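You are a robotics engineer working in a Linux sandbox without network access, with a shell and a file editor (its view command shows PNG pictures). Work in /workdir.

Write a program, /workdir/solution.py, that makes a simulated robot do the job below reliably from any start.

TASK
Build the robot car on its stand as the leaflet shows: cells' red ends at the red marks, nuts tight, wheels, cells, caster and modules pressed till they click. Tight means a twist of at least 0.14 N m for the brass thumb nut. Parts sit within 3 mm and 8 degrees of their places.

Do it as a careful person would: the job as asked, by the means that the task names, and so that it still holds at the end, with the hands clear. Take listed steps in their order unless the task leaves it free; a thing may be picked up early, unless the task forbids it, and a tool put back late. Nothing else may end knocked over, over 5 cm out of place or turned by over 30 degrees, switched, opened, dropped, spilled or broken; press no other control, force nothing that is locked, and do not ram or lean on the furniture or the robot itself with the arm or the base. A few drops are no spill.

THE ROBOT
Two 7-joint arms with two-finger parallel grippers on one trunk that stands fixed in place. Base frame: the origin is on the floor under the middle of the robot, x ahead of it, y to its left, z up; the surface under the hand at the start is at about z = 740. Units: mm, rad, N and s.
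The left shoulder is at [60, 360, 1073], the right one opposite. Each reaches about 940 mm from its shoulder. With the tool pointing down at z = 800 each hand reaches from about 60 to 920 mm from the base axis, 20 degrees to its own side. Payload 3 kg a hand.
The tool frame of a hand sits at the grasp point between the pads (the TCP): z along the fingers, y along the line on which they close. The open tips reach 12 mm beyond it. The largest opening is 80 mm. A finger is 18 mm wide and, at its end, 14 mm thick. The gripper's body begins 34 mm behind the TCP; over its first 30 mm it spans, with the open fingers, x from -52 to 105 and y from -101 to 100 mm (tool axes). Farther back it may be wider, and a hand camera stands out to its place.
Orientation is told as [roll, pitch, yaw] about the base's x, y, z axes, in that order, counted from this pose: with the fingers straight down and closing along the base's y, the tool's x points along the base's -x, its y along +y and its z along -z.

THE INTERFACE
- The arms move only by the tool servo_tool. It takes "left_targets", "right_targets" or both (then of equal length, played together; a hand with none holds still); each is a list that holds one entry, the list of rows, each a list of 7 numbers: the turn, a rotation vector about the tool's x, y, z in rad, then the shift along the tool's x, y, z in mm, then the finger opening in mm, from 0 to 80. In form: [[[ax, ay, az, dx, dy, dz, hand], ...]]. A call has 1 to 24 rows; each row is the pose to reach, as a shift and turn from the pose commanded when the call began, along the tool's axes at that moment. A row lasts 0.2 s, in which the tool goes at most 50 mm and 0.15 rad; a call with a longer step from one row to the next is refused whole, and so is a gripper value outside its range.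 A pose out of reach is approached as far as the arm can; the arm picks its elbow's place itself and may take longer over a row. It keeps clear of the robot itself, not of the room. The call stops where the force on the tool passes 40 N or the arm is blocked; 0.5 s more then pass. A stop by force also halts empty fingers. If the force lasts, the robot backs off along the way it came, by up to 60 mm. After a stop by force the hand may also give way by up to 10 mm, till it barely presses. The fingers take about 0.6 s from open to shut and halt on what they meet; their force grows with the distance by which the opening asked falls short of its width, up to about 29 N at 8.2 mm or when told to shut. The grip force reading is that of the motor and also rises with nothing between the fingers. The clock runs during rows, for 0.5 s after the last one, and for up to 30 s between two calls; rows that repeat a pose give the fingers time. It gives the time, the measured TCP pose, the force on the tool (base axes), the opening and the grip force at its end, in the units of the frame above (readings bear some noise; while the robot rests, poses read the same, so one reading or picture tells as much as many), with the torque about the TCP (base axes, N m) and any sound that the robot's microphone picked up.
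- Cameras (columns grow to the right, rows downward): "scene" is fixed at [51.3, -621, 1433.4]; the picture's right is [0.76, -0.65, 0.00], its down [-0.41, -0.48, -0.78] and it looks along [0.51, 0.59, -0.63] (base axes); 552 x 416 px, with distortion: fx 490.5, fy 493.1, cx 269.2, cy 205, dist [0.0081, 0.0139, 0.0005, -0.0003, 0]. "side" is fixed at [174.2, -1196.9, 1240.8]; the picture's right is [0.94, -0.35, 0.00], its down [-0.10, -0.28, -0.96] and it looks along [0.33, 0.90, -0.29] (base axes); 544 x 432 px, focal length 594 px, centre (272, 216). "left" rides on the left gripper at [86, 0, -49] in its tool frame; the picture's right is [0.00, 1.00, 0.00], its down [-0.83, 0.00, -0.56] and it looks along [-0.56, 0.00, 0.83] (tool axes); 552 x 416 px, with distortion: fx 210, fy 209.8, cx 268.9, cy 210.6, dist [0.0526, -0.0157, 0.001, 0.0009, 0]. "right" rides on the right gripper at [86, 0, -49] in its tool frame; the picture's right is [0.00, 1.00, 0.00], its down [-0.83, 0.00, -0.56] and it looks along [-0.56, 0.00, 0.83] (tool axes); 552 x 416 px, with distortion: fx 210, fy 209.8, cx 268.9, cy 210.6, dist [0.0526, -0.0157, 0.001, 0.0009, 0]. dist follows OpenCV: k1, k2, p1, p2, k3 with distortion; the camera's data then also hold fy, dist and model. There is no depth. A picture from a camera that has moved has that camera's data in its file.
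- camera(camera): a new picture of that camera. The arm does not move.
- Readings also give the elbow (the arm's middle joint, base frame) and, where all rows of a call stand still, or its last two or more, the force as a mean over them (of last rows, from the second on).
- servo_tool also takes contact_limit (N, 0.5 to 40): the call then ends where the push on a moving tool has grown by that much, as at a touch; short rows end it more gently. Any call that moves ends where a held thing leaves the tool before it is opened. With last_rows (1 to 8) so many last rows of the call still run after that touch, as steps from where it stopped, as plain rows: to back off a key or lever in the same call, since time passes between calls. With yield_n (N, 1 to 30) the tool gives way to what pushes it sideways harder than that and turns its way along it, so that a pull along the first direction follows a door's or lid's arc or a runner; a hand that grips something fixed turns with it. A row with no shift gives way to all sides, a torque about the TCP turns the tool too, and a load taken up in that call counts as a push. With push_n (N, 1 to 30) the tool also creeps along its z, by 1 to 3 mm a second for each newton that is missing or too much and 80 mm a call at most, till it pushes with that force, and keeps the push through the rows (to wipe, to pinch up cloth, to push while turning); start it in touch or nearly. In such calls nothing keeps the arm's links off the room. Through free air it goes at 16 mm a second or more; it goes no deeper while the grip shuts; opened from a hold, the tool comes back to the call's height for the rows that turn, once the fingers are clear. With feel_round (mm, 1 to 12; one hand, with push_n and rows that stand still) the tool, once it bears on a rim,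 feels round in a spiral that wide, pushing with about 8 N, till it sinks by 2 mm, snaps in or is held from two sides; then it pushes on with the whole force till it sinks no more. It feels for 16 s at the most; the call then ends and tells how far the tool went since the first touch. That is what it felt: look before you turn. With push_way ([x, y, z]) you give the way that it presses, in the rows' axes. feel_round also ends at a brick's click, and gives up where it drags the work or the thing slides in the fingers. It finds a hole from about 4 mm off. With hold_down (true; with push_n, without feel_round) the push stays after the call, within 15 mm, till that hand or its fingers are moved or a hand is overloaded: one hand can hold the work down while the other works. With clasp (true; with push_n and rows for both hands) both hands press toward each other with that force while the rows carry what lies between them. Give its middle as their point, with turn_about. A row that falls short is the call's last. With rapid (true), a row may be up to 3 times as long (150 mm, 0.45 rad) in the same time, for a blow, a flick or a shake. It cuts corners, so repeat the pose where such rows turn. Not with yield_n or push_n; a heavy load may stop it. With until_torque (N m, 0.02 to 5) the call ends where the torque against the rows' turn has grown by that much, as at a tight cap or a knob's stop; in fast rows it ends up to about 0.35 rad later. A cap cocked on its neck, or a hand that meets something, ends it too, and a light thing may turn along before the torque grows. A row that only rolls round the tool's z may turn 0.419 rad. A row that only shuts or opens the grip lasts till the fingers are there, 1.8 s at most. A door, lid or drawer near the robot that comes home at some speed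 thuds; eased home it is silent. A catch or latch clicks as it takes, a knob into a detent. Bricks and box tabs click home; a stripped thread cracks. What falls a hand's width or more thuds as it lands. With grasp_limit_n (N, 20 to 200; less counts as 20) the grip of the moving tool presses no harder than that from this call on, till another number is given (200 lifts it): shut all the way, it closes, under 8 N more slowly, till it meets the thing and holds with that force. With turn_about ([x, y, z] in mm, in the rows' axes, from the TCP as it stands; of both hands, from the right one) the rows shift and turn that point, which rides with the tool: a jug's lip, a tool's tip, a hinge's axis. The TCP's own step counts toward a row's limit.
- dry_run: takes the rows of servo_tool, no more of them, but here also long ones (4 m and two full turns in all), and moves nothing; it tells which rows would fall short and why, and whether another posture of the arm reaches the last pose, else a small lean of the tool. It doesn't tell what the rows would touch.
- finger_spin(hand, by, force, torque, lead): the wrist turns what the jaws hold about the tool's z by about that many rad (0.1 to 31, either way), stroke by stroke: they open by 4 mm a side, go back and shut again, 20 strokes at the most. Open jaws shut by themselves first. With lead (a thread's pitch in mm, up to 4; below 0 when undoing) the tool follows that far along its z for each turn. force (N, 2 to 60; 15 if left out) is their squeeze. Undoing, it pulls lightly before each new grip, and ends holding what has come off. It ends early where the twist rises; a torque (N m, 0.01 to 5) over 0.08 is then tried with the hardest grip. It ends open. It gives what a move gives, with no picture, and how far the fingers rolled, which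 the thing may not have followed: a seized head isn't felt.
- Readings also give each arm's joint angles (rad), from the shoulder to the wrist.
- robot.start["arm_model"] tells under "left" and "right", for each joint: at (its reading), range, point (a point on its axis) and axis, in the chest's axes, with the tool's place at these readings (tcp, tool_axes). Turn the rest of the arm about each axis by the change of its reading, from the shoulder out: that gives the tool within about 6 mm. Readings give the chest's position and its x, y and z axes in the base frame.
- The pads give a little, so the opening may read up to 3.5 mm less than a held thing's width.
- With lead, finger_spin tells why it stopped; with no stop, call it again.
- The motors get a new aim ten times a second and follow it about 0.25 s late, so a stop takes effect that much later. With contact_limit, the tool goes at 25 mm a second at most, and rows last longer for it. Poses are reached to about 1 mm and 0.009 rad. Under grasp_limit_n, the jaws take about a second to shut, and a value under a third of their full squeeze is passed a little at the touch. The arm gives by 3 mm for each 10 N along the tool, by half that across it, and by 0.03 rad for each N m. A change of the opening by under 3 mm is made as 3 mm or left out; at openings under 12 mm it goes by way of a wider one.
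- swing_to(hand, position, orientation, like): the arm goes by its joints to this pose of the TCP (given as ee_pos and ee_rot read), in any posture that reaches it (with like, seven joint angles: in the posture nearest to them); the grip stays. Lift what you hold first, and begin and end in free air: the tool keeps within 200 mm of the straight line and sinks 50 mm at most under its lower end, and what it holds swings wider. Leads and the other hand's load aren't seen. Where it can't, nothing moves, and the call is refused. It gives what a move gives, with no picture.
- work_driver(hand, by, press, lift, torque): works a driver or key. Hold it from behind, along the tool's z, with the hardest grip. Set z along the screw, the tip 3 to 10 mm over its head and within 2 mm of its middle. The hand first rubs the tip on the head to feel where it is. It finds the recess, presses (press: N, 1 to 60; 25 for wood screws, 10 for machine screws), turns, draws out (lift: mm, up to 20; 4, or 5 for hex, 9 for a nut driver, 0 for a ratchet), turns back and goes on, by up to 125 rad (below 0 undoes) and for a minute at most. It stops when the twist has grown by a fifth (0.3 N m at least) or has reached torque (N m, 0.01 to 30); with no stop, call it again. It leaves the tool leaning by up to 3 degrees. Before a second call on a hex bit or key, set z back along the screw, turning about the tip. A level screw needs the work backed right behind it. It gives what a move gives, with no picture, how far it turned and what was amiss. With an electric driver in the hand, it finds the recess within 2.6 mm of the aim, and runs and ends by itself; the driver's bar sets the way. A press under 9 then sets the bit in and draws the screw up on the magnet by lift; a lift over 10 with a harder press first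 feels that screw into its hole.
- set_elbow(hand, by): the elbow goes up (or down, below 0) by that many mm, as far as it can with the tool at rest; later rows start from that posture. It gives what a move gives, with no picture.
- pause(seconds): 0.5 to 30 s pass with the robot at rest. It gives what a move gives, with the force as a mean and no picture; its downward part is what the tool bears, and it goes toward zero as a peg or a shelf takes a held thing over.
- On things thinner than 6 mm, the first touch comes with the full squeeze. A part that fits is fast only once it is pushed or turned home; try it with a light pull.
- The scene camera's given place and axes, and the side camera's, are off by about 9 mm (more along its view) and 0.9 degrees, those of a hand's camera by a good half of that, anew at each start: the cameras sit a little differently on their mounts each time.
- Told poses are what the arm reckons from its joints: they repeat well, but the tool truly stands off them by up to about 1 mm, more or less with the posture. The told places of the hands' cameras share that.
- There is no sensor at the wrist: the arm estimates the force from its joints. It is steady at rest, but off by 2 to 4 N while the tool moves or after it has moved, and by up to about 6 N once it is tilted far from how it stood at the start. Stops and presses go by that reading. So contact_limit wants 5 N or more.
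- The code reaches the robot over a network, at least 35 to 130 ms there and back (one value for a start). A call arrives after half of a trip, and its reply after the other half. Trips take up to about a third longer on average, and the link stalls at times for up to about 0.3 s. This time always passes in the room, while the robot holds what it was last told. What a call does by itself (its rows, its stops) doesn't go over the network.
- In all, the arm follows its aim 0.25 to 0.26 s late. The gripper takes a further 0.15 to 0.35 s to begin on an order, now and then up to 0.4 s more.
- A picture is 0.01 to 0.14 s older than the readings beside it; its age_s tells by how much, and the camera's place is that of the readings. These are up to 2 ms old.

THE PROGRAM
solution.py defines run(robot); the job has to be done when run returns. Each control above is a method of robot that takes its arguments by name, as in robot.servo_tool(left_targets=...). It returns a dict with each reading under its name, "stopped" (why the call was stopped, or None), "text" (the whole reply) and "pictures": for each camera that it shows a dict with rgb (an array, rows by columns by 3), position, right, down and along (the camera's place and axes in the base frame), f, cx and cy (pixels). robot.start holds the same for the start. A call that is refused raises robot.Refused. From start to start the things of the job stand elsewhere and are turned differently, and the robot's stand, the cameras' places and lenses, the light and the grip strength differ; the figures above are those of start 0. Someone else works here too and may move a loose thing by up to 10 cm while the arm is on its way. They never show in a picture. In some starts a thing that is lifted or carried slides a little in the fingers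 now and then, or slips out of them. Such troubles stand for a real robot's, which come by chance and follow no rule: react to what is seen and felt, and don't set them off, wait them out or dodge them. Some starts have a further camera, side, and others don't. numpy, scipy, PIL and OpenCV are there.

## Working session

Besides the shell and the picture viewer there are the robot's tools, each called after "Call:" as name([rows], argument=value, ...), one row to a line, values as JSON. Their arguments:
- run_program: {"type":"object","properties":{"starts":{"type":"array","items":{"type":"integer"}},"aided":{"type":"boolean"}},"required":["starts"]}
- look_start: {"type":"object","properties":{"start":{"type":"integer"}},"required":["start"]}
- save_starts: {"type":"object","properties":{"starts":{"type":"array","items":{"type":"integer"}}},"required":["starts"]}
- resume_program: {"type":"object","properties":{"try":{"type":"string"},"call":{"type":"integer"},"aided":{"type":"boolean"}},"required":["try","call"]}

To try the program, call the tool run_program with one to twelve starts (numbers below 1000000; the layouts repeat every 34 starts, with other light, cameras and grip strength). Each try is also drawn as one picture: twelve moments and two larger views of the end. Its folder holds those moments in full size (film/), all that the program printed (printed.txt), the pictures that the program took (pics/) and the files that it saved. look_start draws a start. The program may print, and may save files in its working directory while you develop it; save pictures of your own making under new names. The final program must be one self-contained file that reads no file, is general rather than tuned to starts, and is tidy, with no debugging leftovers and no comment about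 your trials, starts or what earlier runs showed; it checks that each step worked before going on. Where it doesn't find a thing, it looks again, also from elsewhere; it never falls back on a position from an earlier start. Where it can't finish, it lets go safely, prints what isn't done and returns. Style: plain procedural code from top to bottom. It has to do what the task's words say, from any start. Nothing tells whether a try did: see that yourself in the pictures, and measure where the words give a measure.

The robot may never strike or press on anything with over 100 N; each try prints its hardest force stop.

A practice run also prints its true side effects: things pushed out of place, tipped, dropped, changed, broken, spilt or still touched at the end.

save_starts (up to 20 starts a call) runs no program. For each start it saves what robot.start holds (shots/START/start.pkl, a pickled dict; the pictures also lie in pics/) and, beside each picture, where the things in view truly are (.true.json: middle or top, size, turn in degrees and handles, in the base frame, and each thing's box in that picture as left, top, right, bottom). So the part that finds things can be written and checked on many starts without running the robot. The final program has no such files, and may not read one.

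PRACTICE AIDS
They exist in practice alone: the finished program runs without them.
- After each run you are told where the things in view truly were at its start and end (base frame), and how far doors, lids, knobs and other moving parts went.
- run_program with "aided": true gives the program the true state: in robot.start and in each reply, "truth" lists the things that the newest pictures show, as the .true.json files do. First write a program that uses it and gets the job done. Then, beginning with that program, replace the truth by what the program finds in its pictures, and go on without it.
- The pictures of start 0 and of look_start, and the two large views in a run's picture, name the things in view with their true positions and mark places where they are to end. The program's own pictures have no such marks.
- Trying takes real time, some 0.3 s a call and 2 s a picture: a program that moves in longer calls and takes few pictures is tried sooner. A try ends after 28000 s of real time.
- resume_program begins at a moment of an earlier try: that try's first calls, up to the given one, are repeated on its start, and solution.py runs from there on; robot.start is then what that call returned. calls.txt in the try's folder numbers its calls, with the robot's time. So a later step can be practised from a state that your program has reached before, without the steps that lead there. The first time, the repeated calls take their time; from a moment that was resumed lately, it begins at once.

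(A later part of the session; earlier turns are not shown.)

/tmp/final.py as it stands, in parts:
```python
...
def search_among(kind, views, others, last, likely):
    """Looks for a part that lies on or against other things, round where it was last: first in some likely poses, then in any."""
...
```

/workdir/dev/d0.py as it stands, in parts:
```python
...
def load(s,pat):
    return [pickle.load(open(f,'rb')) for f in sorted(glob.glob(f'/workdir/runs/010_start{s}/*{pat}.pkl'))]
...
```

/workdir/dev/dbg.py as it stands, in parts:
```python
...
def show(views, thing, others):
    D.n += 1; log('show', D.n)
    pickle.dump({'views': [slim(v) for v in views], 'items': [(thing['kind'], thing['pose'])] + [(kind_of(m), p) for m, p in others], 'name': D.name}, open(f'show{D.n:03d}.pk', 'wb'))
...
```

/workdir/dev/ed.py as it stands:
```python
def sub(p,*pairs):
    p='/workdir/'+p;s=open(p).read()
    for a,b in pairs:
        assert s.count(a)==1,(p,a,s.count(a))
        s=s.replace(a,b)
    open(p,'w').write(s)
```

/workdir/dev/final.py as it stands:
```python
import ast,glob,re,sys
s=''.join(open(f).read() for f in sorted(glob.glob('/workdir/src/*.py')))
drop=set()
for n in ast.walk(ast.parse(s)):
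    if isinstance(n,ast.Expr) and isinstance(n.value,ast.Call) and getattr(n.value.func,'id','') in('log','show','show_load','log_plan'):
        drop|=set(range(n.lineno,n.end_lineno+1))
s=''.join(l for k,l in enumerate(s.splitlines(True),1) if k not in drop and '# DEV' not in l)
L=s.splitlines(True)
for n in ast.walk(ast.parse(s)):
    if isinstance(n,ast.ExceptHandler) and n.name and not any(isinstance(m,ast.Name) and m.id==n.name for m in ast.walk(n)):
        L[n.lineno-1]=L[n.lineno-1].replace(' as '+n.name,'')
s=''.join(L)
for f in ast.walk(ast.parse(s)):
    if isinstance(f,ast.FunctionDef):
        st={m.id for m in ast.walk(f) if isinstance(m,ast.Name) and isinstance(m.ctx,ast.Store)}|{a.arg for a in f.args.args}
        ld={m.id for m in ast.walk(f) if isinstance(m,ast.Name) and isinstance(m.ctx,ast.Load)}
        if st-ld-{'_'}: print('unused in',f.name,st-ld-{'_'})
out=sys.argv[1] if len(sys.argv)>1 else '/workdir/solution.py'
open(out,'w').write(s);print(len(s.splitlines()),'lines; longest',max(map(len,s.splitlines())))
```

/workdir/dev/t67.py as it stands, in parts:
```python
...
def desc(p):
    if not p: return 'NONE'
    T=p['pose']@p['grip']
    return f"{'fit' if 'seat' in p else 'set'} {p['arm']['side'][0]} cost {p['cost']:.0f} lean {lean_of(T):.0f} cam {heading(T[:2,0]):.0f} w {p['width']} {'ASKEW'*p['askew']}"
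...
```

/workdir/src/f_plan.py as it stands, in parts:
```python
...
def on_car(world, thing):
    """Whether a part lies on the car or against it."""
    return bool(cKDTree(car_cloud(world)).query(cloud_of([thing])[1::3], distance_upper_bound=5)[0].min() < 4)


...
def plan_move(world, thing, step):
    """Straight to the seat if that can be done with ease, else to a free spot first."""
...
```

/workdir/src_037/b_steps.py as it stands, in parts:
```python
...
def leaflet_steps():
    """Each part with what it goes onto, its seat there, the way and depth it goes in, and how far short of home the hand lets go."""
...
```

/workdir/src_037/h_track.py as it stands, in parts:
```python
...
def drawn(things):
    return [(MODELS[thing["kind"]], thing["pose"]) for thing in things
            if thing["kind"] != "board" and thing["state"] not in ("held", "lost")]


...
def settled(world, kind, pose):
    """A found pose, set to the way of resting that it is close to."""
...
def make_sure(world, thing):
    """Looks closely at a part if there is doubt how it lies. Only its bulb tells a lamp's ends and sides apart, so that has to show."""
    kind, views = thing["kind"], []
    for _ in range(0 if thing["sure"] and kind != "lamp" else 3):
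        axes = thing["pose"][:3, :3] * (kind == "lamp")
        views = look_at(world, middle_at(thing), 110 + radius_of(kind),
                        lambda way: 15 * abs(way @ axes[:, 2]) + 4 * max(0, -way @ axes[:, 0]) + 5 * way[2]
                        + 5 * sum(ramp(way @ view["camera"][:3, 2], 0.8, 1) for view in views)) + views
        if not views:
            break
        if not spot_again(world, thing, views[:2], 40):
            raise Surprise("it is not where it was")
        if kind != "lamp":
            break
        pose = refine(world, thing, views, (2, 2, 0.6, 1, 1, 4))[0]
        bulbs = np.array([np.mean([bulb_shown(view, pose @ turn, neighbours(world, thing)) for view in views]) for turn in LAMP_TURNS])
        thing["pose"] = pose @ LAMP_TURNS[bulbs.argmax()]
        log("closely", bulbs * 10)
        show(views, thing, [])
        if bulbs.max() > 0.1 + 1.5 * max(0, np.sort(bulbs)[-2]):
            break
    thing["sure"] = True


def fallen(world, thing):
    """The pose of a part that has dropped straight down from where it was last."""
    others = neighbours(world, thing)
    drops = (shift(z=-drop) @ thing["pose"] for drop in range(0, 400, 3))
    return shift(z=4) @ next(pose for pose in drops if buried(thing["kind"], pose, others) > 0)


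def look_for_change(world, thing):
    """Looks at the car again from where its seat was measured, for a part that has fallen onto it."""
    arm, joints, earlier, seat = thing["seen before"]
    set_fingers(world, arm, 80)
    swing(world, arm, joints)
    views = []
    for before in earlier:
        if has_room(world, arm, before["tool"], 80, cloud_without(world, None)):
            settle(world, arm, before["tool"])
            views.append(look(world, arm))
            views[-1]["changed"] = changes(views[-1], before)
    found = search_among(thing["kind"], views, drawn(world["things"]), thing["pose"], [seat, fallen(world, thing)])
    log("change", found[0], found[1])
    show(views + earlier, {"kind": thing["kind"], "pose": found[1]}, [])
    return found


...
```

```bash
cd /workdir; cat dev/t94.py; grep -n "def plan_drag" -A62 src/f_plan.py; grep -n "def room_gaps" -A22 src/*.py; grep -n "def drag_out" -A40 src/i_job.py
```

```text
from rp import *
run='037_start106'; w=rebuilt(run); w['things']=[t for t in w['things'] if t['kind']!='caster']
c=[t for t in w['things'] if t['kind']=='cell']; w['things']=[t for t in w['things'] if t is not c[0]]; t=c[1]
t['pose']=resting('cell',LEVEL,(418,509),19,TABLE); V=[vw(w,run,235),vw(w,run,237)]; print(spot_again(w,t,V,40),middle_at(t),t['pose'][:3,0])
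st=dict(leaflet_steps()[2],host=w['car']); p0=t['pose']
for name,pose in [('real',p0)]+[((y,yaw),resting('cell',LEVEL,(500,y-70),yaw,TABLE)) for y,yaw in ((580,0),(590,0),(570,40),(560,90),(560,15),(545,30))]:
    t['pose']=pose; t0=time.time(); p=plan_move(w,t,st); d=None if p else plan_drag(w,t)
    print(name,'SWEEP'*bool(p and 'sweep' in p),desc(p),'| drag',desc(d),d and d['drag'].round(),round(time.time()-t0,1),flush=True)
run='037_start112'; w=rebuilt(run); t=next(t for t in w['things'] if t['kind']=='caster'); st=dict(leaflet_steps()[0],host=w['car'])
for a,b,o in ((80,83,59),(107,109,52)):
    V=[vw(w,run,a,o),vw(w,run,b,o)]; spot_again(w,t,V,37); t['pose']=refine(w,t,V,(2,2,.6,3,3,4))[0]; w['shunned']=[]
    for k in range(3):
        p=plan_move(w,t,st); print(a,'SWEEP'*('sweep' in p),desc(p),'wider',is_wider('caster',p['grip'],p['width']),carry(p['grip'],(0,0,3.4)).round(1),flush=True); w['shunned'].append(p['pose']@p['grip'])
350:def plan_drag(world, thing):
351-    """The best way to draw a part on the table out of a corner, with the shut fingertips set on top of it; or None."""
352-    cloud, points = cloud_without(world, thing), cloud_of([thing])[1:]
353-    for drag in open_ways(world, points, cloud) if points[:, 2].min() < TABLE + 8 else []:
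354-        tools, costs = zip(*dragging_tools(thing, drag / length(drag)))
355-        plans = []
356-        for arm in world["arms"].values():
357-            for cost, k, above in ranked_poses(world, arm, tools, 0, cloud, np.array(costs)):
358-                if all(has_room(world, dict(arm, joints=above), frame(share * drag) @ tools[k], 0, cloud) for share in (0.2, 0.5, 1)):
359-                    plans.append({"cost": cost, "arm": arm, "above": above, "pose": thing["pose"], "drag": drag,
360-                                  "grip": inverse(thing["pose"]) @ tools[k], "width": 20, "opening": 0, "askew": True})
361-                    break
362-        if plans:
363-            return min(plans, key=lambda plan: plan["cost"])
364-    return None
365-
366-
367-def better_rests(thing):
368-    """The ways of resting that leave a part no farther from the one it is fitted from, the nearest first."""
369-    kind, home = thing["kind"], thing.get("home", thing["pose"] if thing["kind"] == "motor" else HOMES.get(thing["kind"], LEVEL))
370-    rests = [rest for rest, _, _ in KINDS[kind][1] if tilt_between(kind, rest, home) < tilt_between(kind, thing["pose"], home) + 12]
371-    return sorted(rests, key=lambda rest: tilt_between(kind, rest, home) + 0.1 * tilt_between(kind, rest, thing["pose"]))
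372-
373-
374-def plan_fetch(world, thing):
375-    """To a free spot, and turned toward its way of being fitted as far as that can be done with ease; or else pushed aside first."""
376-    best = None
377-    for rest in better_rests(thing) + [None]:
378-        setting = plan_setting(world, thing, rest)
379-        if setting and (not best or setting["cost"] < best["cost"] - 8):
380-            best = setting
381-        if best and best["cost"] < 14:
382-            break
383-    sweep = None if best and best["cost"] < 20 else plan_sweep(world, thing)
384-    return sweep if sweep and (not best or sweep["cost"] < best["cost"]) else best
385-
386-
387-def plan_move(world, thing, step):
388-    """Straight to the seat if that can be done with ease, else to a free spot first."""
389-    if on_car(world, thing):
390-        return plan_fetch(world, thing) or plan_fitting(world, thing, step)
391-    fitting = plan_fitting(world, thing, step)
392-    if fitting and fitting["cost"] < 16 + 8 * len(thing["spots"]):
393-        return fitting
394-    setting = plan_fetch(world, thing)
395-    return setting if setting and (not fitting or setting["cost"] < fitting["cost"] - 4) else fitting
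396-
397-
398-def either_hand(world, tools, opening, cloud, costs, back=None):
399-    """The best of some tool poses, for whichever hand suits it: (arm, posture above, tool pose)."""
400-    options = [(*best_pose(world, arm, tools, opening, cloud, costs + 2 * is_parked(arm), back), arm) for arm in world["arms"].values()]
401-    cost, k, above, arm = min(options, key=lambda option: option[0])
402-    if cost == np.inf:
403-        raise Setback("no hand can get there")
404-    return arm, above, tools[k]
405-
406-
407-def plan_press(world, thing, step):
408-    """The best way to set the shut fingertips on a part that lies in its seat: on its middle, or on the high end of a cell that leans."""
409-    way, points = step["way"], carry(seat_of(step), SKINS[thing["kind"]])
410-    along = 22 * np.clip(thing["pose"][2, 0] / 0.05, -1, 1) * (thing["kind"] == "cell")
411-    middle = carry(seat_of(step), middle_of(MODELS[thing["kind"]]) + along * X)
412-    near = points[np.linalg.norm(np.cross(points - middle, way), axis=1) < 9.5]
src/e_arm.py:81:def room_gaps(world, points):
src/e_arm.py-82-    """How far points are from the leaflet and from the walls, the window sill and the next bench, which lie fixed round the stand."""
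src/e_arm.py-83-    if "leaflet" not in world:
src/e_arm.py-84-        return np.full(points.shape[:-1], 100.0)
src/e_arm.py-85-    x, y, z = np.moveaxis(points - world["car"]["pose"][:3, 3], -1, 0)
src/e_arm.py-86-    leaflet = depth_in(placed(world["leaflet"], MODELS["leaflet"][0]), points)
src/e_arm.py-87-    sill = np.max([276 - x, y + 295, np.abs(z - 164) - 29], 0)
src/e_arm.py-88-    return np.min([leaflet, 598 + 5 * (z < 30) - y, 338 - x, sill, np.maximum(y + 620, 60 - x)], 0)
src/e_arm.py-89-
src/e_arm.py-90-
src/e_arm.py-91-def risen(world, tools, rise):
src/e_arm.py-92-    """Tool poses raised by so much. By the window sill they draw back toward the robot as they rise."""
src/e_arm.py-93-    tools = shift(z=rise) @ tools
src/e_arm.py-94-    if "leaflet" in world:
src/e_arm.py-95-        x, y = (tools[..., :2, 3] - world["car"]["pose"][:2, 3]).T
src/e_arm.py-96-        tools[..., 0, 3] -= rise * ramp(x, 190, 260) * (y < -200)
src/e_arm.py-97-    return tools
src/e_arm.py-98-
src/e_arm.py-99-
src/e_arm.py-100-def cloud_of(things):
src/e_arm.py-101-    return np.concatenate([np.full((1, 3), -999.0)] + [carry(thing["pose"], SKINS[thing["kind"]]) for thing in things])
src/e_arm.py-102-
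src/e_arm.py-103-
142:def drag_out(world, thing, plan):
143-    """Sets the shut fingertips on a part and draws it along the table. If they slide off it, they go on at that height."""
144-    arm, drag = plan["arm"], plan["drag"]
145-    start = take_aim(world, thing, plan)
146-    glide(world, arm, shift(z=-2) @ start, pace=1.5, contact_limit=6)
147-    log("touch", (arm["tool"] - start)[:3, 3], arm["force"])
148-    if (arm["tool"] - start)[2, 3] > 3:
149-        raise Setback("the fingertips met something")
150-    for share in (0, 0.2, 0.2, 0.2, 0.2, 0.2):
151-        if (arm["tool"] - start)[2, 3] > -6:
152-            push(world, arm, -Z, 7, share * drag)
153-            log("  drag", (arm["tool"] - start)[:3, 3], arm["force"])
154-    if (arm["tool"] - start)[2, 3] <= -6:
155-        glide(world, arm, frame(drag - 4 * Z) @ start, pace=3, contact_limit=7)
156-    thing.update(pose=frame((arm["tool"] - start)[:3, 3] * (0.9, 0.9, 0)) @ thing["pose"], sure=False)
157-    lift(world, arm, 20, pace=8)
158-    lift(world, arm, RISE - 20)
159-
160-
161-def rise_clear(world, arm):
162-    """Lifts a hand that stands low, till it is above the things."""
163-    height = TABLE + 85 - arm["tool"][2, 3] + 45 * (length((arm["tool"] - world["car"]["pose"])[:2, 3]) < 130)
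164-    if height > 5:
165-        glide(world, arm, risen(world, arm["tool"], height), pace=5, contact_limit=15)
166-
167-
168-def recover(world):
169-    """After a setback: lifts the hands clear, and puts what they hold back where it came from."""
170-    for arm in world["arms"].values():
171-        for _ in range(3):
172-            try:
173-                rise_clear(world, arm)
174-                if arm["load"]:
175-                    swing(world, arm, arm["load"]["plan"]["above"])
176-                    lay_down(world, arm, arm["load"]["taken at"])
177-                break
178-            except Setback as setback:
179-                log("SETBACK in recover", setback)
180-                continue
181-        else:
182-            raise Failure("the hand can't be freed")
```

```bash
cd /workdir/dev; export OMP_NUM_THREADS=1 OPENBLAS_NUM_THREADS=1; cat > t97.py <<'E'
from rp import *
import time
w,t,true,seat=pickle.load(open('d109.pkl','rb'))
st=dict(leaflet_steps()[7],host=w['car'])
t.update(pose=settled(w,'deck',true),state='loose'); print(t['pose'][:3,3],on_car(w,t))
t0=time.time(); p=plan_move(w,t,st); print('SWEEP'*bool(p and 'sweep' in p),desc(p),time.time()-t0)
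E
timeout 100 python t97.py & 
sed -n 300,349p ../src/f_plan.py; grep -n "def ranked_poses" -A40 ../src/f_plan.py; grep -n "def has_room" -B32 -A12 ../src/*.py; wait
```

```text
    cloud, points, shares = cloud_without(world, thing), cloud_of([thing])[1::3], np.linspace(1, 0.2, 7)
    passed = np.concatenate([points + share * sweep for share in shares])
    if min(cKDTree(cloud).query(passed)[0].min(), room_gaps(world, passed).min()) < 4:
        return
    tools = list(sweeping_tools(world, thing, sweep / length(sweep)))
    for arm in world["arms"].values():
        for cost, k, above in ranked_poses(world, arm, tools, 80, cloud):
            path = [frame(share * sweep) @ tools[k] for share in shares]
            clear = all(hand_gap(world, tool, 80, cloud) > 1.5 for tool in path)
            if clear and postures(world, arm, path[0][None], cloud, RISE)[0][0] < np.inf:
                yield cost, tools[k], above, arm
                break


def plan_sweep(world, thing):
    """The best way to push a part that can hardly be gripped to where it can be, or None. Its cost is mostly that of the grip to come."""
    plans = []
    for turn, far in itertools.product((90, 135, 180, 225, 270), (50, 75)):
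        sweep = far * spin(Z, turn)[:3, 0]
        for cost, tool, above, arm in sorted(sweep_options(world, thing, sweep), key=lambda option: option[0])[:1]:
            moved = dict(thing, pose=frame(sweep * (1 - 7 / far)) @ thing["pose"])
            then = plan_setting(dict(world, things=[moved if other is thing else other for other in world["things"]]), moved, None)
            plans.append({"cost": 0.2 * cost + far / 25 + (then["cost"] if then else 40), "arm": arm, "above": above,
                          "pose": thing["pose"], "grip": inverse(thing["pose"]) @ tool, "width": 80, "opening": 80, "askew": True,
                          "sweep": sweep, "goal": moved["pose"]})
    return min(plans, key=lambda plan: plan["cost"], default=None)


def open_ways(world, points, cloud):
    """The level shifts that take a part's points most clear of the room and of a cloud of others, the best first."""
    near, shifts = cKDTree(cloud), [35 * spin(Z, turn)[:3, 0] for turn in range(0, 360, 15)]
    paths = np.array([[points + share * move for share in np.linspace(0, 1, 8)] for move in shifts])
    gaps = np.minimum(near.query(paths)[0], room_gaps(world, paths)).min(2)
    return [shifts[k] for k in np.argsort(-gaps.sum(1))[:3] if gaps[k].min() > gaps[k, 0] - 1.5]


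def dragging_tools(thing, way):
    """Poses in which the lowest edge of the shut fingertips rests on a part's top, or behind a cell's, which rolls; each with its cost."""
    points = cloud_of([thing])[1:]
    top = points[points[:, 2] > points[:, 2].max() - 2.5]
    middle = np.r_[top[:, :2].mean(0), top[:, 2].max()]
    spots = middle, middle + way * max(((top - middle) @ way).max() - 3, 2)
    if thing["kind"] == "cell":
        spots = [middle + along * thing["pose"][:3, 0] - back * way for back in (4, 0) for along in (0, 22, -22)]
    for (k, spot), yaw, lean, aside in itertools.product(enumerate(spots), range(0, 360, 15), (0, 15, 28, -15, -30, -45), (0, 8, -8)):
        tool = hand_pose(np.zeros(3), spin(Z, yaw)[:3, 1], Z, lean)
        edge = np.r_[carry(tool, (6 * np.sign(lean), aside, 12.3))[:2], lowest_tip(tool, Z, 0)]
        yield frame(spot - edge) @ tool, 3 * k + 0.04 * abs(lean) + 0.3 * abs(aside)


110:def ranked_poses(world, arm, tools, openings, cloud, extra=0.0, back=None, rise=RISE):
111-    """Goes through the tool poses that can be reached with room to spare, the cheap ones first: (cost, index, the posture above)."""
112-    tools = np.array(tools).reshape(-1, 4, 4)
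113-    openings, extra = (np.broadcast_to(values, len(tools)) for values in (openings, extra))
114-    for pose in world["shunned"]:
115-        alike = (np.linalg.norm(tools[:, :3, 3] - pose[:3, 3], axis=1) < 12) & (np.abs(tools[:, :3, 1] @ pose[:3, 1]) > 0.99)
116-        extra = extra + alike * np.where((tools * pose)[:, :3, :3].sum((1, 2)) > 2.99, 6, 2)
117-    least = extra + 4 * ramp(wrist_reach(arm, tools), 740, LONGEST)
118-    queue = [k for k in np.flatnonzero(wrist_reach(arm, tools) < LONGEST) if table_gaps(tools[k:k + 1], openings[k]) >= 1]
119-    queue.sort(key=lambda k: least[k])
120-    ready = []
121-    while queue or ready:
122-        batch = {}
123-        while queue and len(batch) < 10 and not (ready and ready[0][0] < least[queue[0]] + 1):
124-            k = queue.pop(0)
125-            gap = np.inf
126-            ways = [25 * Z] + [15 * way_off(tools[k])] * int(abs(tools[k, 2, 1]) > 0.15) if back is None else [back, back + 25 * Z]
127-            top = risen(world, tools[k], rise)
128-            for tool in [frame(way) @ tools[k] for way in (0 * Z, *ways)] + [(shift(z=22) @ tools[k] + top) / 2, top]:
129-                gap = min(gap, hand_gap(world, tool, openings[k], cloud)) if gap >= 1 else gap
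130-            if gap >= 1:
131-                batch[k] = extra[k] + 6 * ramp(gap, 4, 1) + ramp(gap, 15, 4)
132-        if batch:
133-            found = zip(batch, *postures(world, arm, tools[list(batch)], cloud, rise))
134-            ready += [(batch[k] + cost, k, joints) for k, cost, joints in found if cost < np.inf]
135-            ready.sort(key=lambda option: option[0])
136-        elif ready:
137-            yield ready.pop(0)
138-
139-
140-def best_pose(*arguments, **options):
141-    return next(ranked_poses(*arguments, **options), (np.inf, None, None))
142-
143-
144-def seat_of(step):
145-    return step["host"]["pose"] @ step["seat"]
146-
147-
148-def cloud_without(world, thing):
149-    return cloud_of([other for other in world["things"] if other is not thing and other["state"] not in ("held", "lost")])
150-
../src/g_move.py-36-    except world["robot"].Refused as refusal:
../src/g_move.py-37-        raise Setback(f"the robot refused: {refusal}") from None
../src/g_move.py-38-
../src/g_move.py-39-
../src/g_move.py-40-def play(world, arm, rows, **options):
../src/g_move.py-41-    rows = [[float(value) for value in row] for row in rows]
../src/g_move.py-42-    return order(world, "servo_tool", **{arm["side"] + "_targets": [rows]}, **options)
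../src/g_move.py-43-
../src/g_move.py-44-
../src/g_move.py-45-def glide(world, arm, goal, pace=35, **options):
../src/g_move.py-46-    """Moves the tool along a straight line, by so many mm a row. Tells whether it was stopped by a touch."""
../src/g_move.py-47-    while True:
../src/g_move.py-48-        move = inverse(arm["tool"]) @ goal
../src/g_move.py-49-        whole = np.r_[turn_of(move), move[:3, 3]]
../src/g_move.py-50-        count = int(max(length(whole[3:]) / pace, length(whole[:3]) / 0.12)) + 1
../src/g_move.py-51-        rows = [[*(whole * min(k, count) / count), arm["order"]] for k in range(1, min(count + 2, 25))]
../src/g_move.py-52-        reply = play(world, arm, rows, **options)
../src/g_move.py-53-        if reply["stopped"] and not options:
../src/g_move.py-54-            raise Setback("the hand was stopped on its way")
../src/g_move.py-55-        if count < 24 or reply["stopped"]:
../src/g_move.py-56-            return bool(reply["stopped"])
../src/g_move.py-57-
../src/g_move.py-58-
../src/g_move.py-59-def settle(world, arm, goal):
../src/g_move.py-60-    """Glides to a pose, and once or twice more while the tool stands off it."""
../src/g_move.py-61-    for _ in range(3):
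../src/g_move.py-62-        glide(world, arm, goal, pace=20)
../src/g_move.py-63-        move = inverse(arm["tool"]) @ goal
../src/g_move.py-64-        if length(move[:3, 3]) < 0.45 and length(turn_of(move)) < 0.008:
../src/g_move.py-65-            break
../src/g_move.py-66-
../src/g_move.py-67-
../src/g_move.py:68:def has_room(world, arm, tool, opening, cloud):
../src/g_move.py-69-    """Whether the hand can stand in a pose near by, with neither it nor the arm touching anything."""
../src/g_move.py-70-    joints = solve_joints(arm, tool[None], arm["joints"][None])[0]
../src/g_move.py-71-    gaps = hand_gap(world, tool, opening, cloud), table_gaps(tool[None], opening)[0], arm_gaps(world, arm, joints, cloud)[0]
../src/g_move.py-72-    return min(gaps) > 0 and wrist_reach(arm, tool[None])[0] < LONGEST + 1
../src/g_move.py-73-
../src/g_move.py-74-
../src/g_move.py-75-def lift(world, arm, height, pace=20):
../src/g_move.py-76-    glide(world, arm, shift(z=height) @ arm["tool"], pace)
../src/g_move.py-77-
../src/g_move.py-78-
../src/g_move.py-79-def set_fingers(world, arm, opening):
../src/g_move.py-80-    opening = min(opening, 80.0)
[678.91  59.09 806.5 ] True
 set l cost 4 lean 0 cam 5 w 58  0.3389441967010498
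```

```bash
cd /workdir; export OMP_NUM_THREADS=1 OPENBLAS_NUM_THREADS=1; python dev/final.py; python dev/lint.py solution.py; python -m py_compile solution.py; cp solution.py dev/solution_038.py; rm -rf src_038; cp -r src src_038; diff dev/solution_037.py solution.py; for r in 030 031 032 033 034 035 036 037; do n=$(ls -d runs/${r}_start* 2>/dev/null | wc -l); echo "$r n=$n first $(find runs/${r}_start* -type f -printf '%TH:%TM\n' 2>/dev/null | sort | sed -n '1p;$p' | tr '\n' ' ')"; done; for d in runs/037_start* runs/035_start*; do echo $d $(stat -c %y $d/calls.txt | cut -c12-19) $(tail -1 $d/calls.txt | cut -c1-40); done
```

```text
2672 lines; longest 140
undefined set()
unused {'run'}
895a896,907
> def level_deck_guesses(views, others, last):
>     """Poses in which the deck would lie level on top of the car, off its place."""
>     guesses, car = [], next(pose for model, pose in others if model is MODELS["chassis"])
>     view = max(views, key=lambda view: showing(view, clear_of(view, []), "deck", shift(z=POST) @ car)[0])
>     reach = int(25 * view["lens"]["matrix"][0, 0] / length(view["camera"][:3, 3] - car[:3, 3] - POST * Z))
>     for x, y, yaw in itertools.product((-40, 0, 40), (-40, 0, 40), range(-24, 25, 8)):
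>         pose = shift(last[0, 3] + x, last[1, 3] + y, car[2, 3] + POST + 10) @ spin(Z, heading(last[:2, 0]) + yaw)
>         guesses.append(match(view, clear_of(view, []), "deck", pose, reach))
>     poses = [pose for _, pose in sorted(guesses, key=lambda guess: -guess[0])]
>     return [pose for k, pose in enumerate(poses[:12]) if all(gap_between("deck", pose, better) > 12 for better in poses[:k])][:3]
> 
> 
932c944,945
<         return best_of([best] + [judge_among(kind, pose, views, others) for pose in deck_guesses(views, others, last)])
---
>         guesses = deck_guesses(views, others, last) + level_deck_guesses(views, others, last)
>         return best_of([best] + [judge_among(kind, pose, views, others) for pose in guesses])
1058c1071
<     return np.min([leaflet, 598 - y, 338 - x, sill, np.maximum(y + 620, 60 - x)], 0)
---
>     return np.min([leaflet, 598 + 5 * (z < 30) - y, 338 - x, sill, np.maximum(y + 620, 60 - x)], 0)
1244a1258,1263
> def is_wider(kind, grip, width):
>     """Whether the pads would meet a wider stretch of a part than the one that this grip is meant for."""
>     x, y, z = carry(inverse(grip), SKINS[kind]).T
>     return bool(((np.abs(x) < 9) & (z > -6) & (z < 11) & (np.abs(y) > width / 2 + 2.5)).any())
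> 
> 
1254a1274,1280
> def widest(kind, plan):
>     """The most that it may have there. One that is only fetched will do in any of its holds."""
>     if plan["askew"]:
>         return plan["opening"] - 2
>     return max([plan["width"] + 1.5] + [width for _, _, width in HOLDS[kind] if "seat" not in plan and width < plan["opening"] - 2])
> 
> 
1284c1310,1311
<         extra = extra + 6 * ((np.linalg.norm(tools[:, :3, 3] - pose[:3, 3], axis=1) < 12) & ((tools * pose)[:, :3, :3].sum((1, 2)) > 2.99))
---
>         alike = (np.linalg.norm(tools[:, :3, 3] - pose[:3, 3], axis=1) < 12) & (np.abs(tools[:, :3, 1] @ pose[:3, 1]) > 0.99)
>         extra = extra + alike * np.where((tools * pose)[:, :3, :3].sum((1, 2)) > 2.99, 6, 2)
1432a1460
>                         cost += 8 * (kind == "caster" and not (yaw or roll) and is_wider(kind, grip, width))
1495,1496c1523,1524
< def open_ways(points, cloud):
<     """The level shifts that take a part's points most clear of a cloud of others, the best first."""
---
> def open_ways(world, points, cloud):
>     """The level shifts that take a part's points most clear of the room and of a cloud of others, the best first."""
1498c1526,1527
<     gaps = np.array([[near.query(points + share * move)[0].min() for share in np.linspace(0, 1, 8)] for move in shifts])
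---
>     paths = np.array([[points + share * move for share in np.linspace(0, 1, 8)] for move in shifts])
>     gaps = np.minimum(near.query(paths)[0], room_gaps(world, paths)).min(2)
1502,1503c1531,1533
< def dragging_tools(points, way):
<     """Poses in which the lowest edge of the shut fingertips rests on a part's top, each with its cost."""
---
> def dragging_tools(thing, way):
>     """Poses in which the lowest edge of the shut fingertips rests on a part's top, or behind a cell's, which rolls; each with its cost."""
>     points = cloud_of([thing])[1:]
1506a1537,1538
>     if thing["kind"] == "cell":
>         spots = [middle + along * thing["pose"][:3, 0] - back * way for back in (4, 0) for along in (0, 22, -22)]
1516,1517c1548,1549
<     for drag in open_ways(points, cloud) if points[:, 2].min() < TABLE + 8 else []:
<         tools, costs = zip(*dragging_tools(points, drag / length(drag)))
---
>     for drag in open_ways(world, points, cloud) if points[:, 2].min() < TABLE + 8 else []:
>         tools, costs = zip(*dragging_tools(thing, drag / length(drag)))
2122c2154
<     if not narrowest(thing["kind"], plan) - 3.5 < arm["opening"] < (plan["opening"] - 2 if plan["askew"] else plan["width"] + 1.5):
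---
>     if not narrowest(thing["kind"], plan) - 3.5 < arm["opening"] < widest(thing["kind"], plan):
2190c2222
<     """Sets the shut fingertips on a part and draws it along the table, as long as it stays under them."""
---
>     """Sets the shut fingertips on a part and draws it along the table. If they slide off it, they go on at that height."""
2198a2231,2232
>     if (arm["tool"] - start)[2, 3] <= -6:
>         glide(world, arm, frame(drag - 4 * Z) @ start, pace=3, contact_limit=7)
2554c2588
<     for _ in range(12):
---
>     for _ in range(20):
030 n=12 first 00:00 21:28 
031 n=1 first 00:00 21:50 
032 n=1 first 00:00 21:59 
033 n=1 first 00:00 22:26 
034 n=1 first 00:00 22:59 
035 n=12 first 00:00 23:04 
036 n=3 first 00:00 01:18 
037 n=12 first 00:00 02:58 
runs/037_start105 00:00:00 1209 2112.2 s pause
runs/037_start106 00:00:00 209 322.3 s pause
runs/037_start107 00:00:00 1152 1991.8 s pause
runs/037_start108 00:00:00 1249 2127.5 s pause
runs/037_start109 00:00:00 871 1557.6 s pause
runs/037_start110 00:00:00 1177 2018.1 s pause
runs/037_start111 00:00:00 1221 2098.7 s pause
runs/037_start112 00:00:00 319 479.5 s pause
runs/037_start113 00:00:00 1280 2227.6 s pause
runs/037_start114 00:00:00 1146 2097.1 s pause
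runs/037_start115 00:00:00 1199 2156.8 s pause
runs/037_start116 00:00:00 1224 2148.5 s pause
runs/035_start100 00:00:00 1238 2116.8 s pause
runs/035_start101 00:00:00 1520 2622.5 s pause
runs/035_start102 00:00:00 1238 2191.5 s pause
runs/035_start103 00:00:00 1382 2256.5 s pause
runs/035_start104 00:00:00 1220 2122.1 s pause
runs/035_start92 00:00:00 1530 2639.3 s pause
runs/035_start93 00:00:00 1354 2249.4 s pause
runs/035_start94 00:00:00 1405 2454.1 s pause
runs/035_start96 00:00:00 1365 2232.0 s pause
runs/035_start97 00:00:00 1251 2161.0 s pause
runs/035_start98 00:00:00 1441 2385.6 s pause
runs/035_start99 00:00:00 1282 2189.6 s pause
```

```bash
cd /workdir/dev; export OMP_NUM_THREADS=1 OPENBLAS_NUM_THREADS=1; python - <<'E'
from ed import sub
sub('src/h_track.py',
('''    found = search_among(thing["kind"], views, drawn(world["things"]), thing["pose"], [seat, fallen(world, thing)])
    log("change", found[0], found[1])
    show(views + earlier, {"kind": thing["kind"], "pose": found[1]}, [])
    return found
''','''    if not views:
        return 0.0, None
    return search_among(thing["kind"], views, drawn(world["things"]), thing["pose"], [seat, fallen(world, thing)])
'''))
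E
cd ..; python dev/final.py; python dev/lint.py solution.py; python -m py_compile solution.py; cp solution.py dev/solution_038.py; rm -rf src_038; cp -r src src_038; grep -n "def look_for_change" -A16 solution.py; grep -n "open(\|print(" solution.py
```

```text
2673 lines; longest 140
undefined set()
unused {'run'}
1996:def look_for_change(world, thing):
1997-    """Looks at the car again from where its seat was measured, for a part that has fallen onto it."""
1998-    arm, joints, earlier, seat = thing["seen before"]
1999-    set_fingers(world, arm, 80)
2000-    swing(world, arm, joints)
2001-    views = []
2002-    for before in earlier:
2003-        if has_room(world, arm, before["tool"], 80, cloud_without(world, None)):
2004-            settle(world, arm, before["tool"])
2005-            views.append(look(world, arm))
2006-            views[-1]["changed"] = changes(views[-1], before)
2007-    if not views:
2008-        return 0.0, None
2009-    return search_among(thing["kind"], views, drawn(world["things"]), thing["pose"], [seat, fallen(world, thing)])
2010-
2011-
2012-def hunt(world, thing):
2657:            print(f"The {arm['side']} arm stays where it is: {setback}.")
2669:        print("The car is built.")
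2672:        print(f"Stopped: {failure}. Parts not fitted: {', '.join(missing) or 'none'}.")
```

Call:
run_program(starts=[117,118,119,120,121,122])

```text
start 117: the program ran to its end; ended at 2130 s after 1238 calls; force stops 0; side effects: none; picture: runs/038_start117/film.png
truly, at the start (base frame, mm): gear motor middle [724.0, 233.0, 751.0], turned 31.0 degrees; gear motor middle [590.0, -215.0, 751.0], turned -8.0 degrees; upper deck middle [542.0, 104.0, 762.0], turned -94.0 degrees; lithium cell middle [479.0, 328.0, 749.0], turned -122.0 degrees; lithium cell middle [469.0, 301.0, 749.0], turned -106.0 degrees; ball caster middle [598.0, 266.0, 754.0], turned -51.0 degrees; car wheel middle [752.0, 325.0, 750.0], turned -130.0 degrees; car wheel middle [703.0, -298.0, 750.0], turned -37.0 degrees; brass thumb nut middle [781.0, -158.0, 747.0], turned 62.0 degrees; brass thumb nut middle [769.0, -288.0, 747.0], turned 178.0 degrees; car controller middle [685.0, -508.0, 747.0], turned -7.0 degrees; steering servo middle [475.0, -250.0, 747.0], turned -78.0 degrees; headlamp middle [500.0, -298.0, 746.0], turned 114.0 degrees; headlamp middle [599.0, -327.0, 746.0], turned -82.0 degrees; car buzzer middle [673.0, -413.0, 747.0], turned 176.0 degrees; radio module middle [843.0, -392.0, 744.0], turned 91.0 degrees
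truly, at the end (base frame, mm): gear motor middle [689.0, -24.0, 778.0], turned 0.0 degrees; gear motor middle [689.0, -117.0, 778.0], turned 0.0 degrees; upper deck middle [652.0, -71.0, 794.0], turned -90.0 degrees; lithium cell middle [684.0, -83.0, 776.0], turned -90.0 degrees; lithium cell middle [684.0, -58.0, 776.0], turned 90.0 degrees; ball caster middle [590.0, -71.0, 767.0], turned -169.0 degrees; car wheel middle [710.0, -135.0, 777.0], turned -178.0 degrees; car wheel middle [710.0, -6.0, 777.0], turned 162.0 degrees; brass thumb nut middle [627.0, -70.0, 801.0], turned -156.0 degrees; brass thumb nut middle [727.0, -70.0, 801.0], turned -68.0 degrees; car controller middle [676.0, -71.0, 801.0], turned -90.0 degrees; steering servo middle [597.0, -71.0, 811.0], turned -90.0 degrees; headlamp middle [574.0, -51.0, 805.0], turned -90.0 degrees; headlamp middle [574.0, -91.0, 805.0], turned -90.0 degrees; car buzzer middle [673.0, -111.0, 804.0], turned 90.0 degrees; radio module middle [673.0, -31.0, 811.0], turned 90.0 degrees
The car is built.

start 118: the program ran to its end; ended at 2301 s after 1334 calls; force stops 0; side effects: none; picture: runs/038_start118/film.png
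truly, at the start (base frame, mm): gear motor middle [711.0, 398.0, 751.0], turned 13.0 degrees; gear motor middle [574.0, -117.0, 751.0], turned 26.0 degrees; upper deck middle [781.0, 163.0, 762.0], turned -94.0 degrees; lithium cell middle [588.0, 368.0, 749.0], turned -141.0 degrees; lithium cell middle [586.0, 223.0, 749.0], turned 133.0 degrees; ball caster middle [805.0, 371.0, 754.0], turned -62.0 degrees; car wheel middle [880.0, 411.0, 750.0], turned -73.0 degrees; car wheel middle [807.0, -157.0, 750.0], turned -15.0 degrees; brass thumb nut middle [879.0, -146.0, 747.0], turned -16.0 degrees; brass thumb nut middle [740.0, -210.0, 747.0], turned -152.0 degrees; car controller middle [826.0, -362.0, 747.0], turned 125.0 degrees; steering servo middle [700.0, -156.0, 747.0], turned 101.0 degrees; headlamp middle [723.0, -457.0, 746.0], turned 26.0 degrees; headlamp middle [899.0, -264.0, 746.0], turned -78.0 degrees; car buzzer middle [781.0, -234.0, 747.0], turned -10.0 degrees; radio module middle [847.0, -257.0, 744.0], turned -117.0 degrees
truly, at the end (base frame, mm): gear motor middle [788.0, 26.0, 778.0], turned 0.0 degrees; gear motor middle [788.0, -67.0, 778.0], turned 0.0 degrees; upper deck middle [751.0, -21.0, 794.0], turned -90.0 degrees; lithium cell middle [783.0, -33.0, 776.0], turned -89.0 degrees; lithium cell middle [783.0, -8.0, 776.0], turned -90.0 degrees; ball caster middle [689.0, -21.0, 767.0], turned -135.0 degrees; car wheel middle [809.0, -85.0, 777.0], turned 179.0 degrees; car wheel middle [809.0, 44.0, 777.0], turned -2.0 degrees; brass thumb nut middle [826.0, -20.0, 801.0], turned -35.0 degrees; brass thumb nut middle [726.0, -21.0, 801.0], turned -177.0 degrees; car controller middle [775.0, -21.0, 801.0], turned -90.0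 degrees; steering servo middle [696.0, -21.0, 811.0], turned 90.0 degrees; headlamp middle [673.0, -41.0, 805.0], turned -89.0 degrees; headlamp middle [673.0, -1.0, 805.0], turned -91.0 degrees; car buzzer middle [772.0, -61.0, 804.0], turned -90.0 degrees; radio module middle [772.0, 19.0, 811.0], turned 90.0 degrees
The car is built.

start 119: the program ran to its end; ended at 2074 s after 1210 calls; force stops 0; side effects: none; picture: runs/038_start119/film.png
truly, at the start (base frame, mm): gear motor middle [529.0, 359.0, 751.0], turned -20.0 degrees; gear motor middle [571.0, -188.0, 751.0], turned -26.0 degrees; upper deck middle [616.0, 145.0, 762.0], turned -84.0 degrees; lithium cell middle [559.0, 268.0, 755.0], turned -84.0 degrees; lithium cell middle [563.0, 223.0, 755.0], turned -84.0 degrees; ball caster middle [638.0, 254.0, 760.0], turned -151.0 degrees; car wheel middle [773.0, 363.0, 750.0], turned 143.0 degrees; car wheel middle [657.0, -204.0, 750.0], turned 173.0 degrees; brass thumb nut middle [802.0, -165.0, 747.0], turned -118.0 degrees; brass thumb nut middle [790.0, -365.0, 747.0], turned -115.0 degrees; car controller middle [714.0, 18.0, 747.0], turned 1.0 degrees; steering servo middle [669.0, -508.0, 747.0], turned -19.0 degrees; headlamp middle [624.0, -383.0, 746.0], turned 3.0 degrees; headlamp middle [921.0, -383.0, 746.0], turned 108.0 degrees; car buzzer middle [427.0, -196.0, 747.0], turned -21.0 degrees; radio module middle [740.0, -488.0, 744.0], turned 145.0 degrees
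truly, at the end (base frame, mm): gear motor middle [689.0, -24.0, 778.0], turned -1.0 degrees; gear motor middle [688.0, -118.0, 778.0], turned -1.0 degrees; upper deck middle [652.0, -71.0, 794.0], turned -91.0 degrees; lithium cell middle [683.0, -84.0, 777.0], turned -90.0 degrees; lithium cell middle [683.0, -58.0, 776.0], turned -90.0 degrees; ball caster middle [589.0, -70.0, 767.0], turned 165.0 degrees; car wheel middle [708.0, -136.0, 777.0], turned -4.0 degrees; car wheel middle [710.0, -7.0, 777.0], turned 150.0 degrees; brass thumb nut middle [626.0, -70.0, 801.0], turned 15.0 degrees; brass thumb nut middle [726.0, -71.0, 801.0], turned -25.0 degrees; car controller middle [676.0, -71.0, 801.0], turned -91.0 degrees; steering servo middle [597.0, -70.0, 811.0], turned 90.0 degrees; headlamp middle [574.0, -50.0, 805.0], turned -91.0 degrees; headlamp middle [574.0, -90.0, 805.0], turned -90.0 degrees; car buzzer middle [673.0, -111.0, 804.0], turned 90.0 degrees; radio module middle [674.0, -31.0, 811.0], turned 89.0 degrees
The car is built.

start 120: the program ran to its end; ended at 2621 s after 1560 calls; force stops 0; side effects: none; picture: runs/038_start120/film.png
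truly, at the start (base frame, mm): gear motor middle [538.0, 352.0, 751.0], turned -25.0 degrees; gear motor middle [535.0, -82.0, 751.0], turned 15.0 degrees; upper deck middle [750.0, 176.0, 762.0], turned -97.0 degrees; lithium cell middle [760.0, 415.0, 749.0], turned -102.0 degrees; lithium cell middle [715.0, 264.0, 755.0], turned -97.0 degrees; ball caster middle [785.0, 271.0, 760.0], turned -128.0 degrees; car wheel middle [745.0, 457.0, 750.0], turned -102.0 degrees; car wheel middle [818.0, -206.0, 750.0], turned -103.0 degrees; brass thumb nut middle [737.0, -241.0, 747.0], turned -117.0 degrees; brass thumb nut middle [680.0, -209.0, 747.0], turned 42.0 degrees; car controller middle [464.0, -178.0, 747.0], turned 32.0 degrees; steering servo middle [479.0, -393.0, 747.0], turned -77.0 degrees; headlamp middle [701.0, -126.0, 746.0], turned 103.0 degrees; headlamp middle [819.0, -1.0, 746.0], turned 135.0 degrees; car buzzer middle [592.0, -132.0, 747.0], turned 4.0 degrees; radio module middle [907.0, -406.0, 744.0], turned -90.0 degrees
truly, at the end (base frame, mm): gear motor middle [739.0, 27.0, 778.0], turned -1.0 degrees; gear motor middle [738.0, -66.0, 778.0], turned -1.0 degrees; upper deck middle [702.0, -20.0, 794.0], turned -90.0 degrees; lithium cell middle [733.0, -32.0, 776.0], turned -90.0 degrees; lithium cell middle [734.0, -7.0, 776.0], turned -91.0 degrees; ball caster middle [639.0, -19.0, 767.0], turned 165.0 degrees; car wheel middle [759.0, -85.0, 777.0], turned -180.0 degrees; car wheel middle [760.0, 45.0, 777.0], turned 1.0 degrees; brass thumb nut middle [776.0, -20.0, 801.0], turned -142.0 degrees; brass thumb nut middle [676.0, -19.0, 801.0], turned -88.0 degrees; car controller middle [726.0, -20.0, 801.0], turned -90.0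 degrees; steering servo middle [647.0, -19.0, 811.0], turned 91.0 degrees; headlamp middle [624.0, -39.0, 805.0], turned -90.0 degrees; headlamp middle [624.0, 1.0, 805.0], turned -90.0 degrees; car buzzer middle [723.0, -60.0, 804.0], turned 90.0 degrees; radio module middle [723.0, 20.0, 811.0], turned 90.0 degrees
The car is built.

start 121: the program ran to its end; ended at 2277 s after 1326 calls; force stops 0; side effects: none; picture: runs/038_start121/film.png
truly, at the start (base frame, mm): gear motor middle [527.0, 444.0, 751.0], turned -10.0 degrees; gear motor middle [558.0, 0.0, 751.0], turned 5.0 degrees; upper deck middle [757.0, 236.0, 762.0], turned -84.0 degrees; lithium cell middle [548.0, 318.0, 749.0], turned -135.0 degrees; lithium cell middle [573.0, 355.0, 749.0], turned -25.0 degrees; ball caster middle [860.0, 429.0, 752.0], turned -137.0 degrees; car wheel middle [734.0, 513.0, 750.0], turned -67.0 degrees; car wheel middle [732.0, -129.0, 750.0], turned -99.0 degrees; brass thumb nut middle [847.0, -20.0, 747.0], turned -61.0 degrees; brass thumb nut middle [755.0, -59.0, 747.0], turned -107.0 degrees; car controller middle [830.0, 49.0, 747.0], turned -112.0 degrees; steering servo middle [737.0, -299.0, 747.0], turned 63.0 degrees; headlamp middle [805.0, -149.0, 746.0], turned -115.0 degrees; headlamp middle [617.0, -263.0, 746.0], turned -125.0 degrees; car buzzer middle [729.0, -413.0, 747.0], turned -13.0 degrees; radio module middle [922.0, -244.0, 744.0], turned -17.0 degrees
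truly, at the end (base frame, mm): gear motor middle [737.0, 77.0, 778.0], turned 0.0 degrees; gear motor middle [738.0, -16.0, 778.0], turned 0.0 degrees; upper deck middle [701.0, 30.0, 794.0], turned -90.0 degrees; lithium cell middle [732.0, 18.0, 776.0], turned -90.0 degrees; lithium cell middle [732.0, 43.0, 776.0], turned 90.0 degrees; ball caster middle [638.0, 30.0, 767.0], turned -149.0 degrees; car wheel middle [759.0, -34.0, 777.0], turned 180.0 degrees; car wheel middle [758.0, 95.0, 777.0], turned -1.0 degrees; brass thumb nut middle [675.0, 30.0, 801.0], turned 83.0 degrees; brass thumb nut middle [775.0, 30.0, 801.0], turned 8.0 degrees; car controller middle [725.0, 30.0, 801.0], turned -90.0 degrees; steering servo middle [646.0, 30.0, 811.0], turned -90.0 degrees; headlamp middle [623.0, 50.0, 805.0], turned -90.0 degrees; headlamp middle [623.0, 10.0, 805.0], turned -90.0 degrees; car buzzer middle [722.0, -10.0, 804.0], turned -91.0 degrees; radio module middle [722.0, 70.0, 811.0], turned -90.0 degrees
The car is built.

start 122: the program ran to its end; ended at 2183 s after 1211 calls; force stops 0; side effects: none; picture: runs/038_start122/film.png
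truly, at the start (base frame, mm): gear motor middle [515.0, 369.0, 751.0], turned -23.0 degrees; gear motor middle [571.0, -136.0, 751.0], turned 1.0 degrees; upper deck middle [677.0, 208.0, 762.0], turned -102.0 degrees; lithium cell middle [659.0, 343.0, 755.0], turned -102.0 degrees; lithium cell middle [419.0, 151.0, 749.0], turned -114.0 degrees; ball caster middle [725.0, 400.0, 754.0], turned -92.0 degrees; car wheel middle [652.0, 483.0, 750.0], turned -15.0 degrees; car wheel middle [698.0, -95.0, 750.0], turned -105.0 degrees; brass thumb nut middle [788.0, 28.0, 747.0], turned -31.0 degrees; brass thumb nut middle [790.0, -81.0, 747.0], turned 105.0 degrees; car controller middle [810.0, -321.0, 747.0], turned -155.0 degrees; steering servo middle [631.0, -458.0, 747.0], turned -4.0 degrees; headlamp middle [519.0, -9.0, 746.0], turned -143.0 degrees; headlamp middle [601.0, -379.0, 746.0], turned -99.0 degrees; car buzzer middle [569.0, -61.0, 747.0], turned -83.0 degrees; radio module middle [731.0, -200.0, 744.0], turned -177.0 degrees
truly, at the end (base frame, mm): gear motor middle [688.0, 77.0, 778.0], turned 0.0 degrees; gear motor middle [688.0, -16.0, 778.0], turned 0.0 degrees; upper deck middle [651.0, 31.0, 794.0], turned -90.0 degrees; lithium cell middle [682.0, 18.0, 776.0], turned -90.0 degrees; lithium cell middle [683.0, 43.0, 776.0], turned -91.0 degrees; ball caster middle [589.0, 31.0, 767.0], turned 30.0 degrees; car wheel middle [708.0, -34.0, 777.0], turned 178.0 degrees; car wheel middle [709.0, 95.0, 777.0], turned 3.0 degrees; brass thumb nut middle [726.0, 30.0, 801.0], turned 137.0 degrees; brass thumb nut middle [626.0, 31.0, 801.0], turned -96.0 degrees; car controller middle [675.0, 31.0, 801.0], turned -91.0 degrees;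 steering servo middle [596.0, 31.0, 811.0], turned 89.0 degrees; headlamp middle [573.0, 52.0, 805.0], turned -91.0 degrees; headlamp middle [573.0, 12.0, 805.0], turned -91.0 degrees; car buzzer middle [672.0, -9.0, 804.0], turned -89.0 degrees; radio module middle [672.0, 71.0, 811.0], turned -91.0 degrees
The car is built.
```

```bash
cd /workdir; export OMP_NUM_THREADS=1 OPENBLAS_NUM_THREADS=1; cmp solution.py dev/solution_038.py && echo same; cat dev/endtile.py; python dev/endtile.py 038 117,118,119,120,121,122 -2 60; cp v/end.png v/end_a.png; python dev/endtile.py 037 113,114,115,116 -2 60; cp v/end.png v/end_b.png; ls runs/038_start117 | head -20
```

```text
same
import sys, glob, json, os, numpy as np, cv2
run=sys.argv[1]; starts=sys.argv[2].split(','); k=int(sys.argv[3]) if len(sys.argv)>3 else -1
tiles=[]
for s in starts:
    fs=sorted(glob.glob(f'runs/{run}_start{s}/pics/*.png'), key=lambda f:int(os.path.basename(f).split('_')[0]))
    f=fs[k]; im=cv2.imread(f)
    h,w=im.shape[:2]
    y0=int(sys.argv[4]); c=im[y0:y0+190, w//2-120:w//2+120]
    c=cv2.resize(c,None,fx=1.7,fy=1.7,interpolation=cv2.INTER_CUBIC)
    cv2.putText(c,f'{s} {os.path.basename(f)}',(4,16),0,0.55,(0,255,255),2)
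    tiles.append(c)
while len(tiles)%3: tiles.append(tiles[0]*0)
cv2.imwrite('v/end.png',np.vstack([np.hstack(tiles[i:i+3]) for i in range(0,len(tiles),3)]))
calls.txt
film
film.png
pics
printed.txt
solution.py
```

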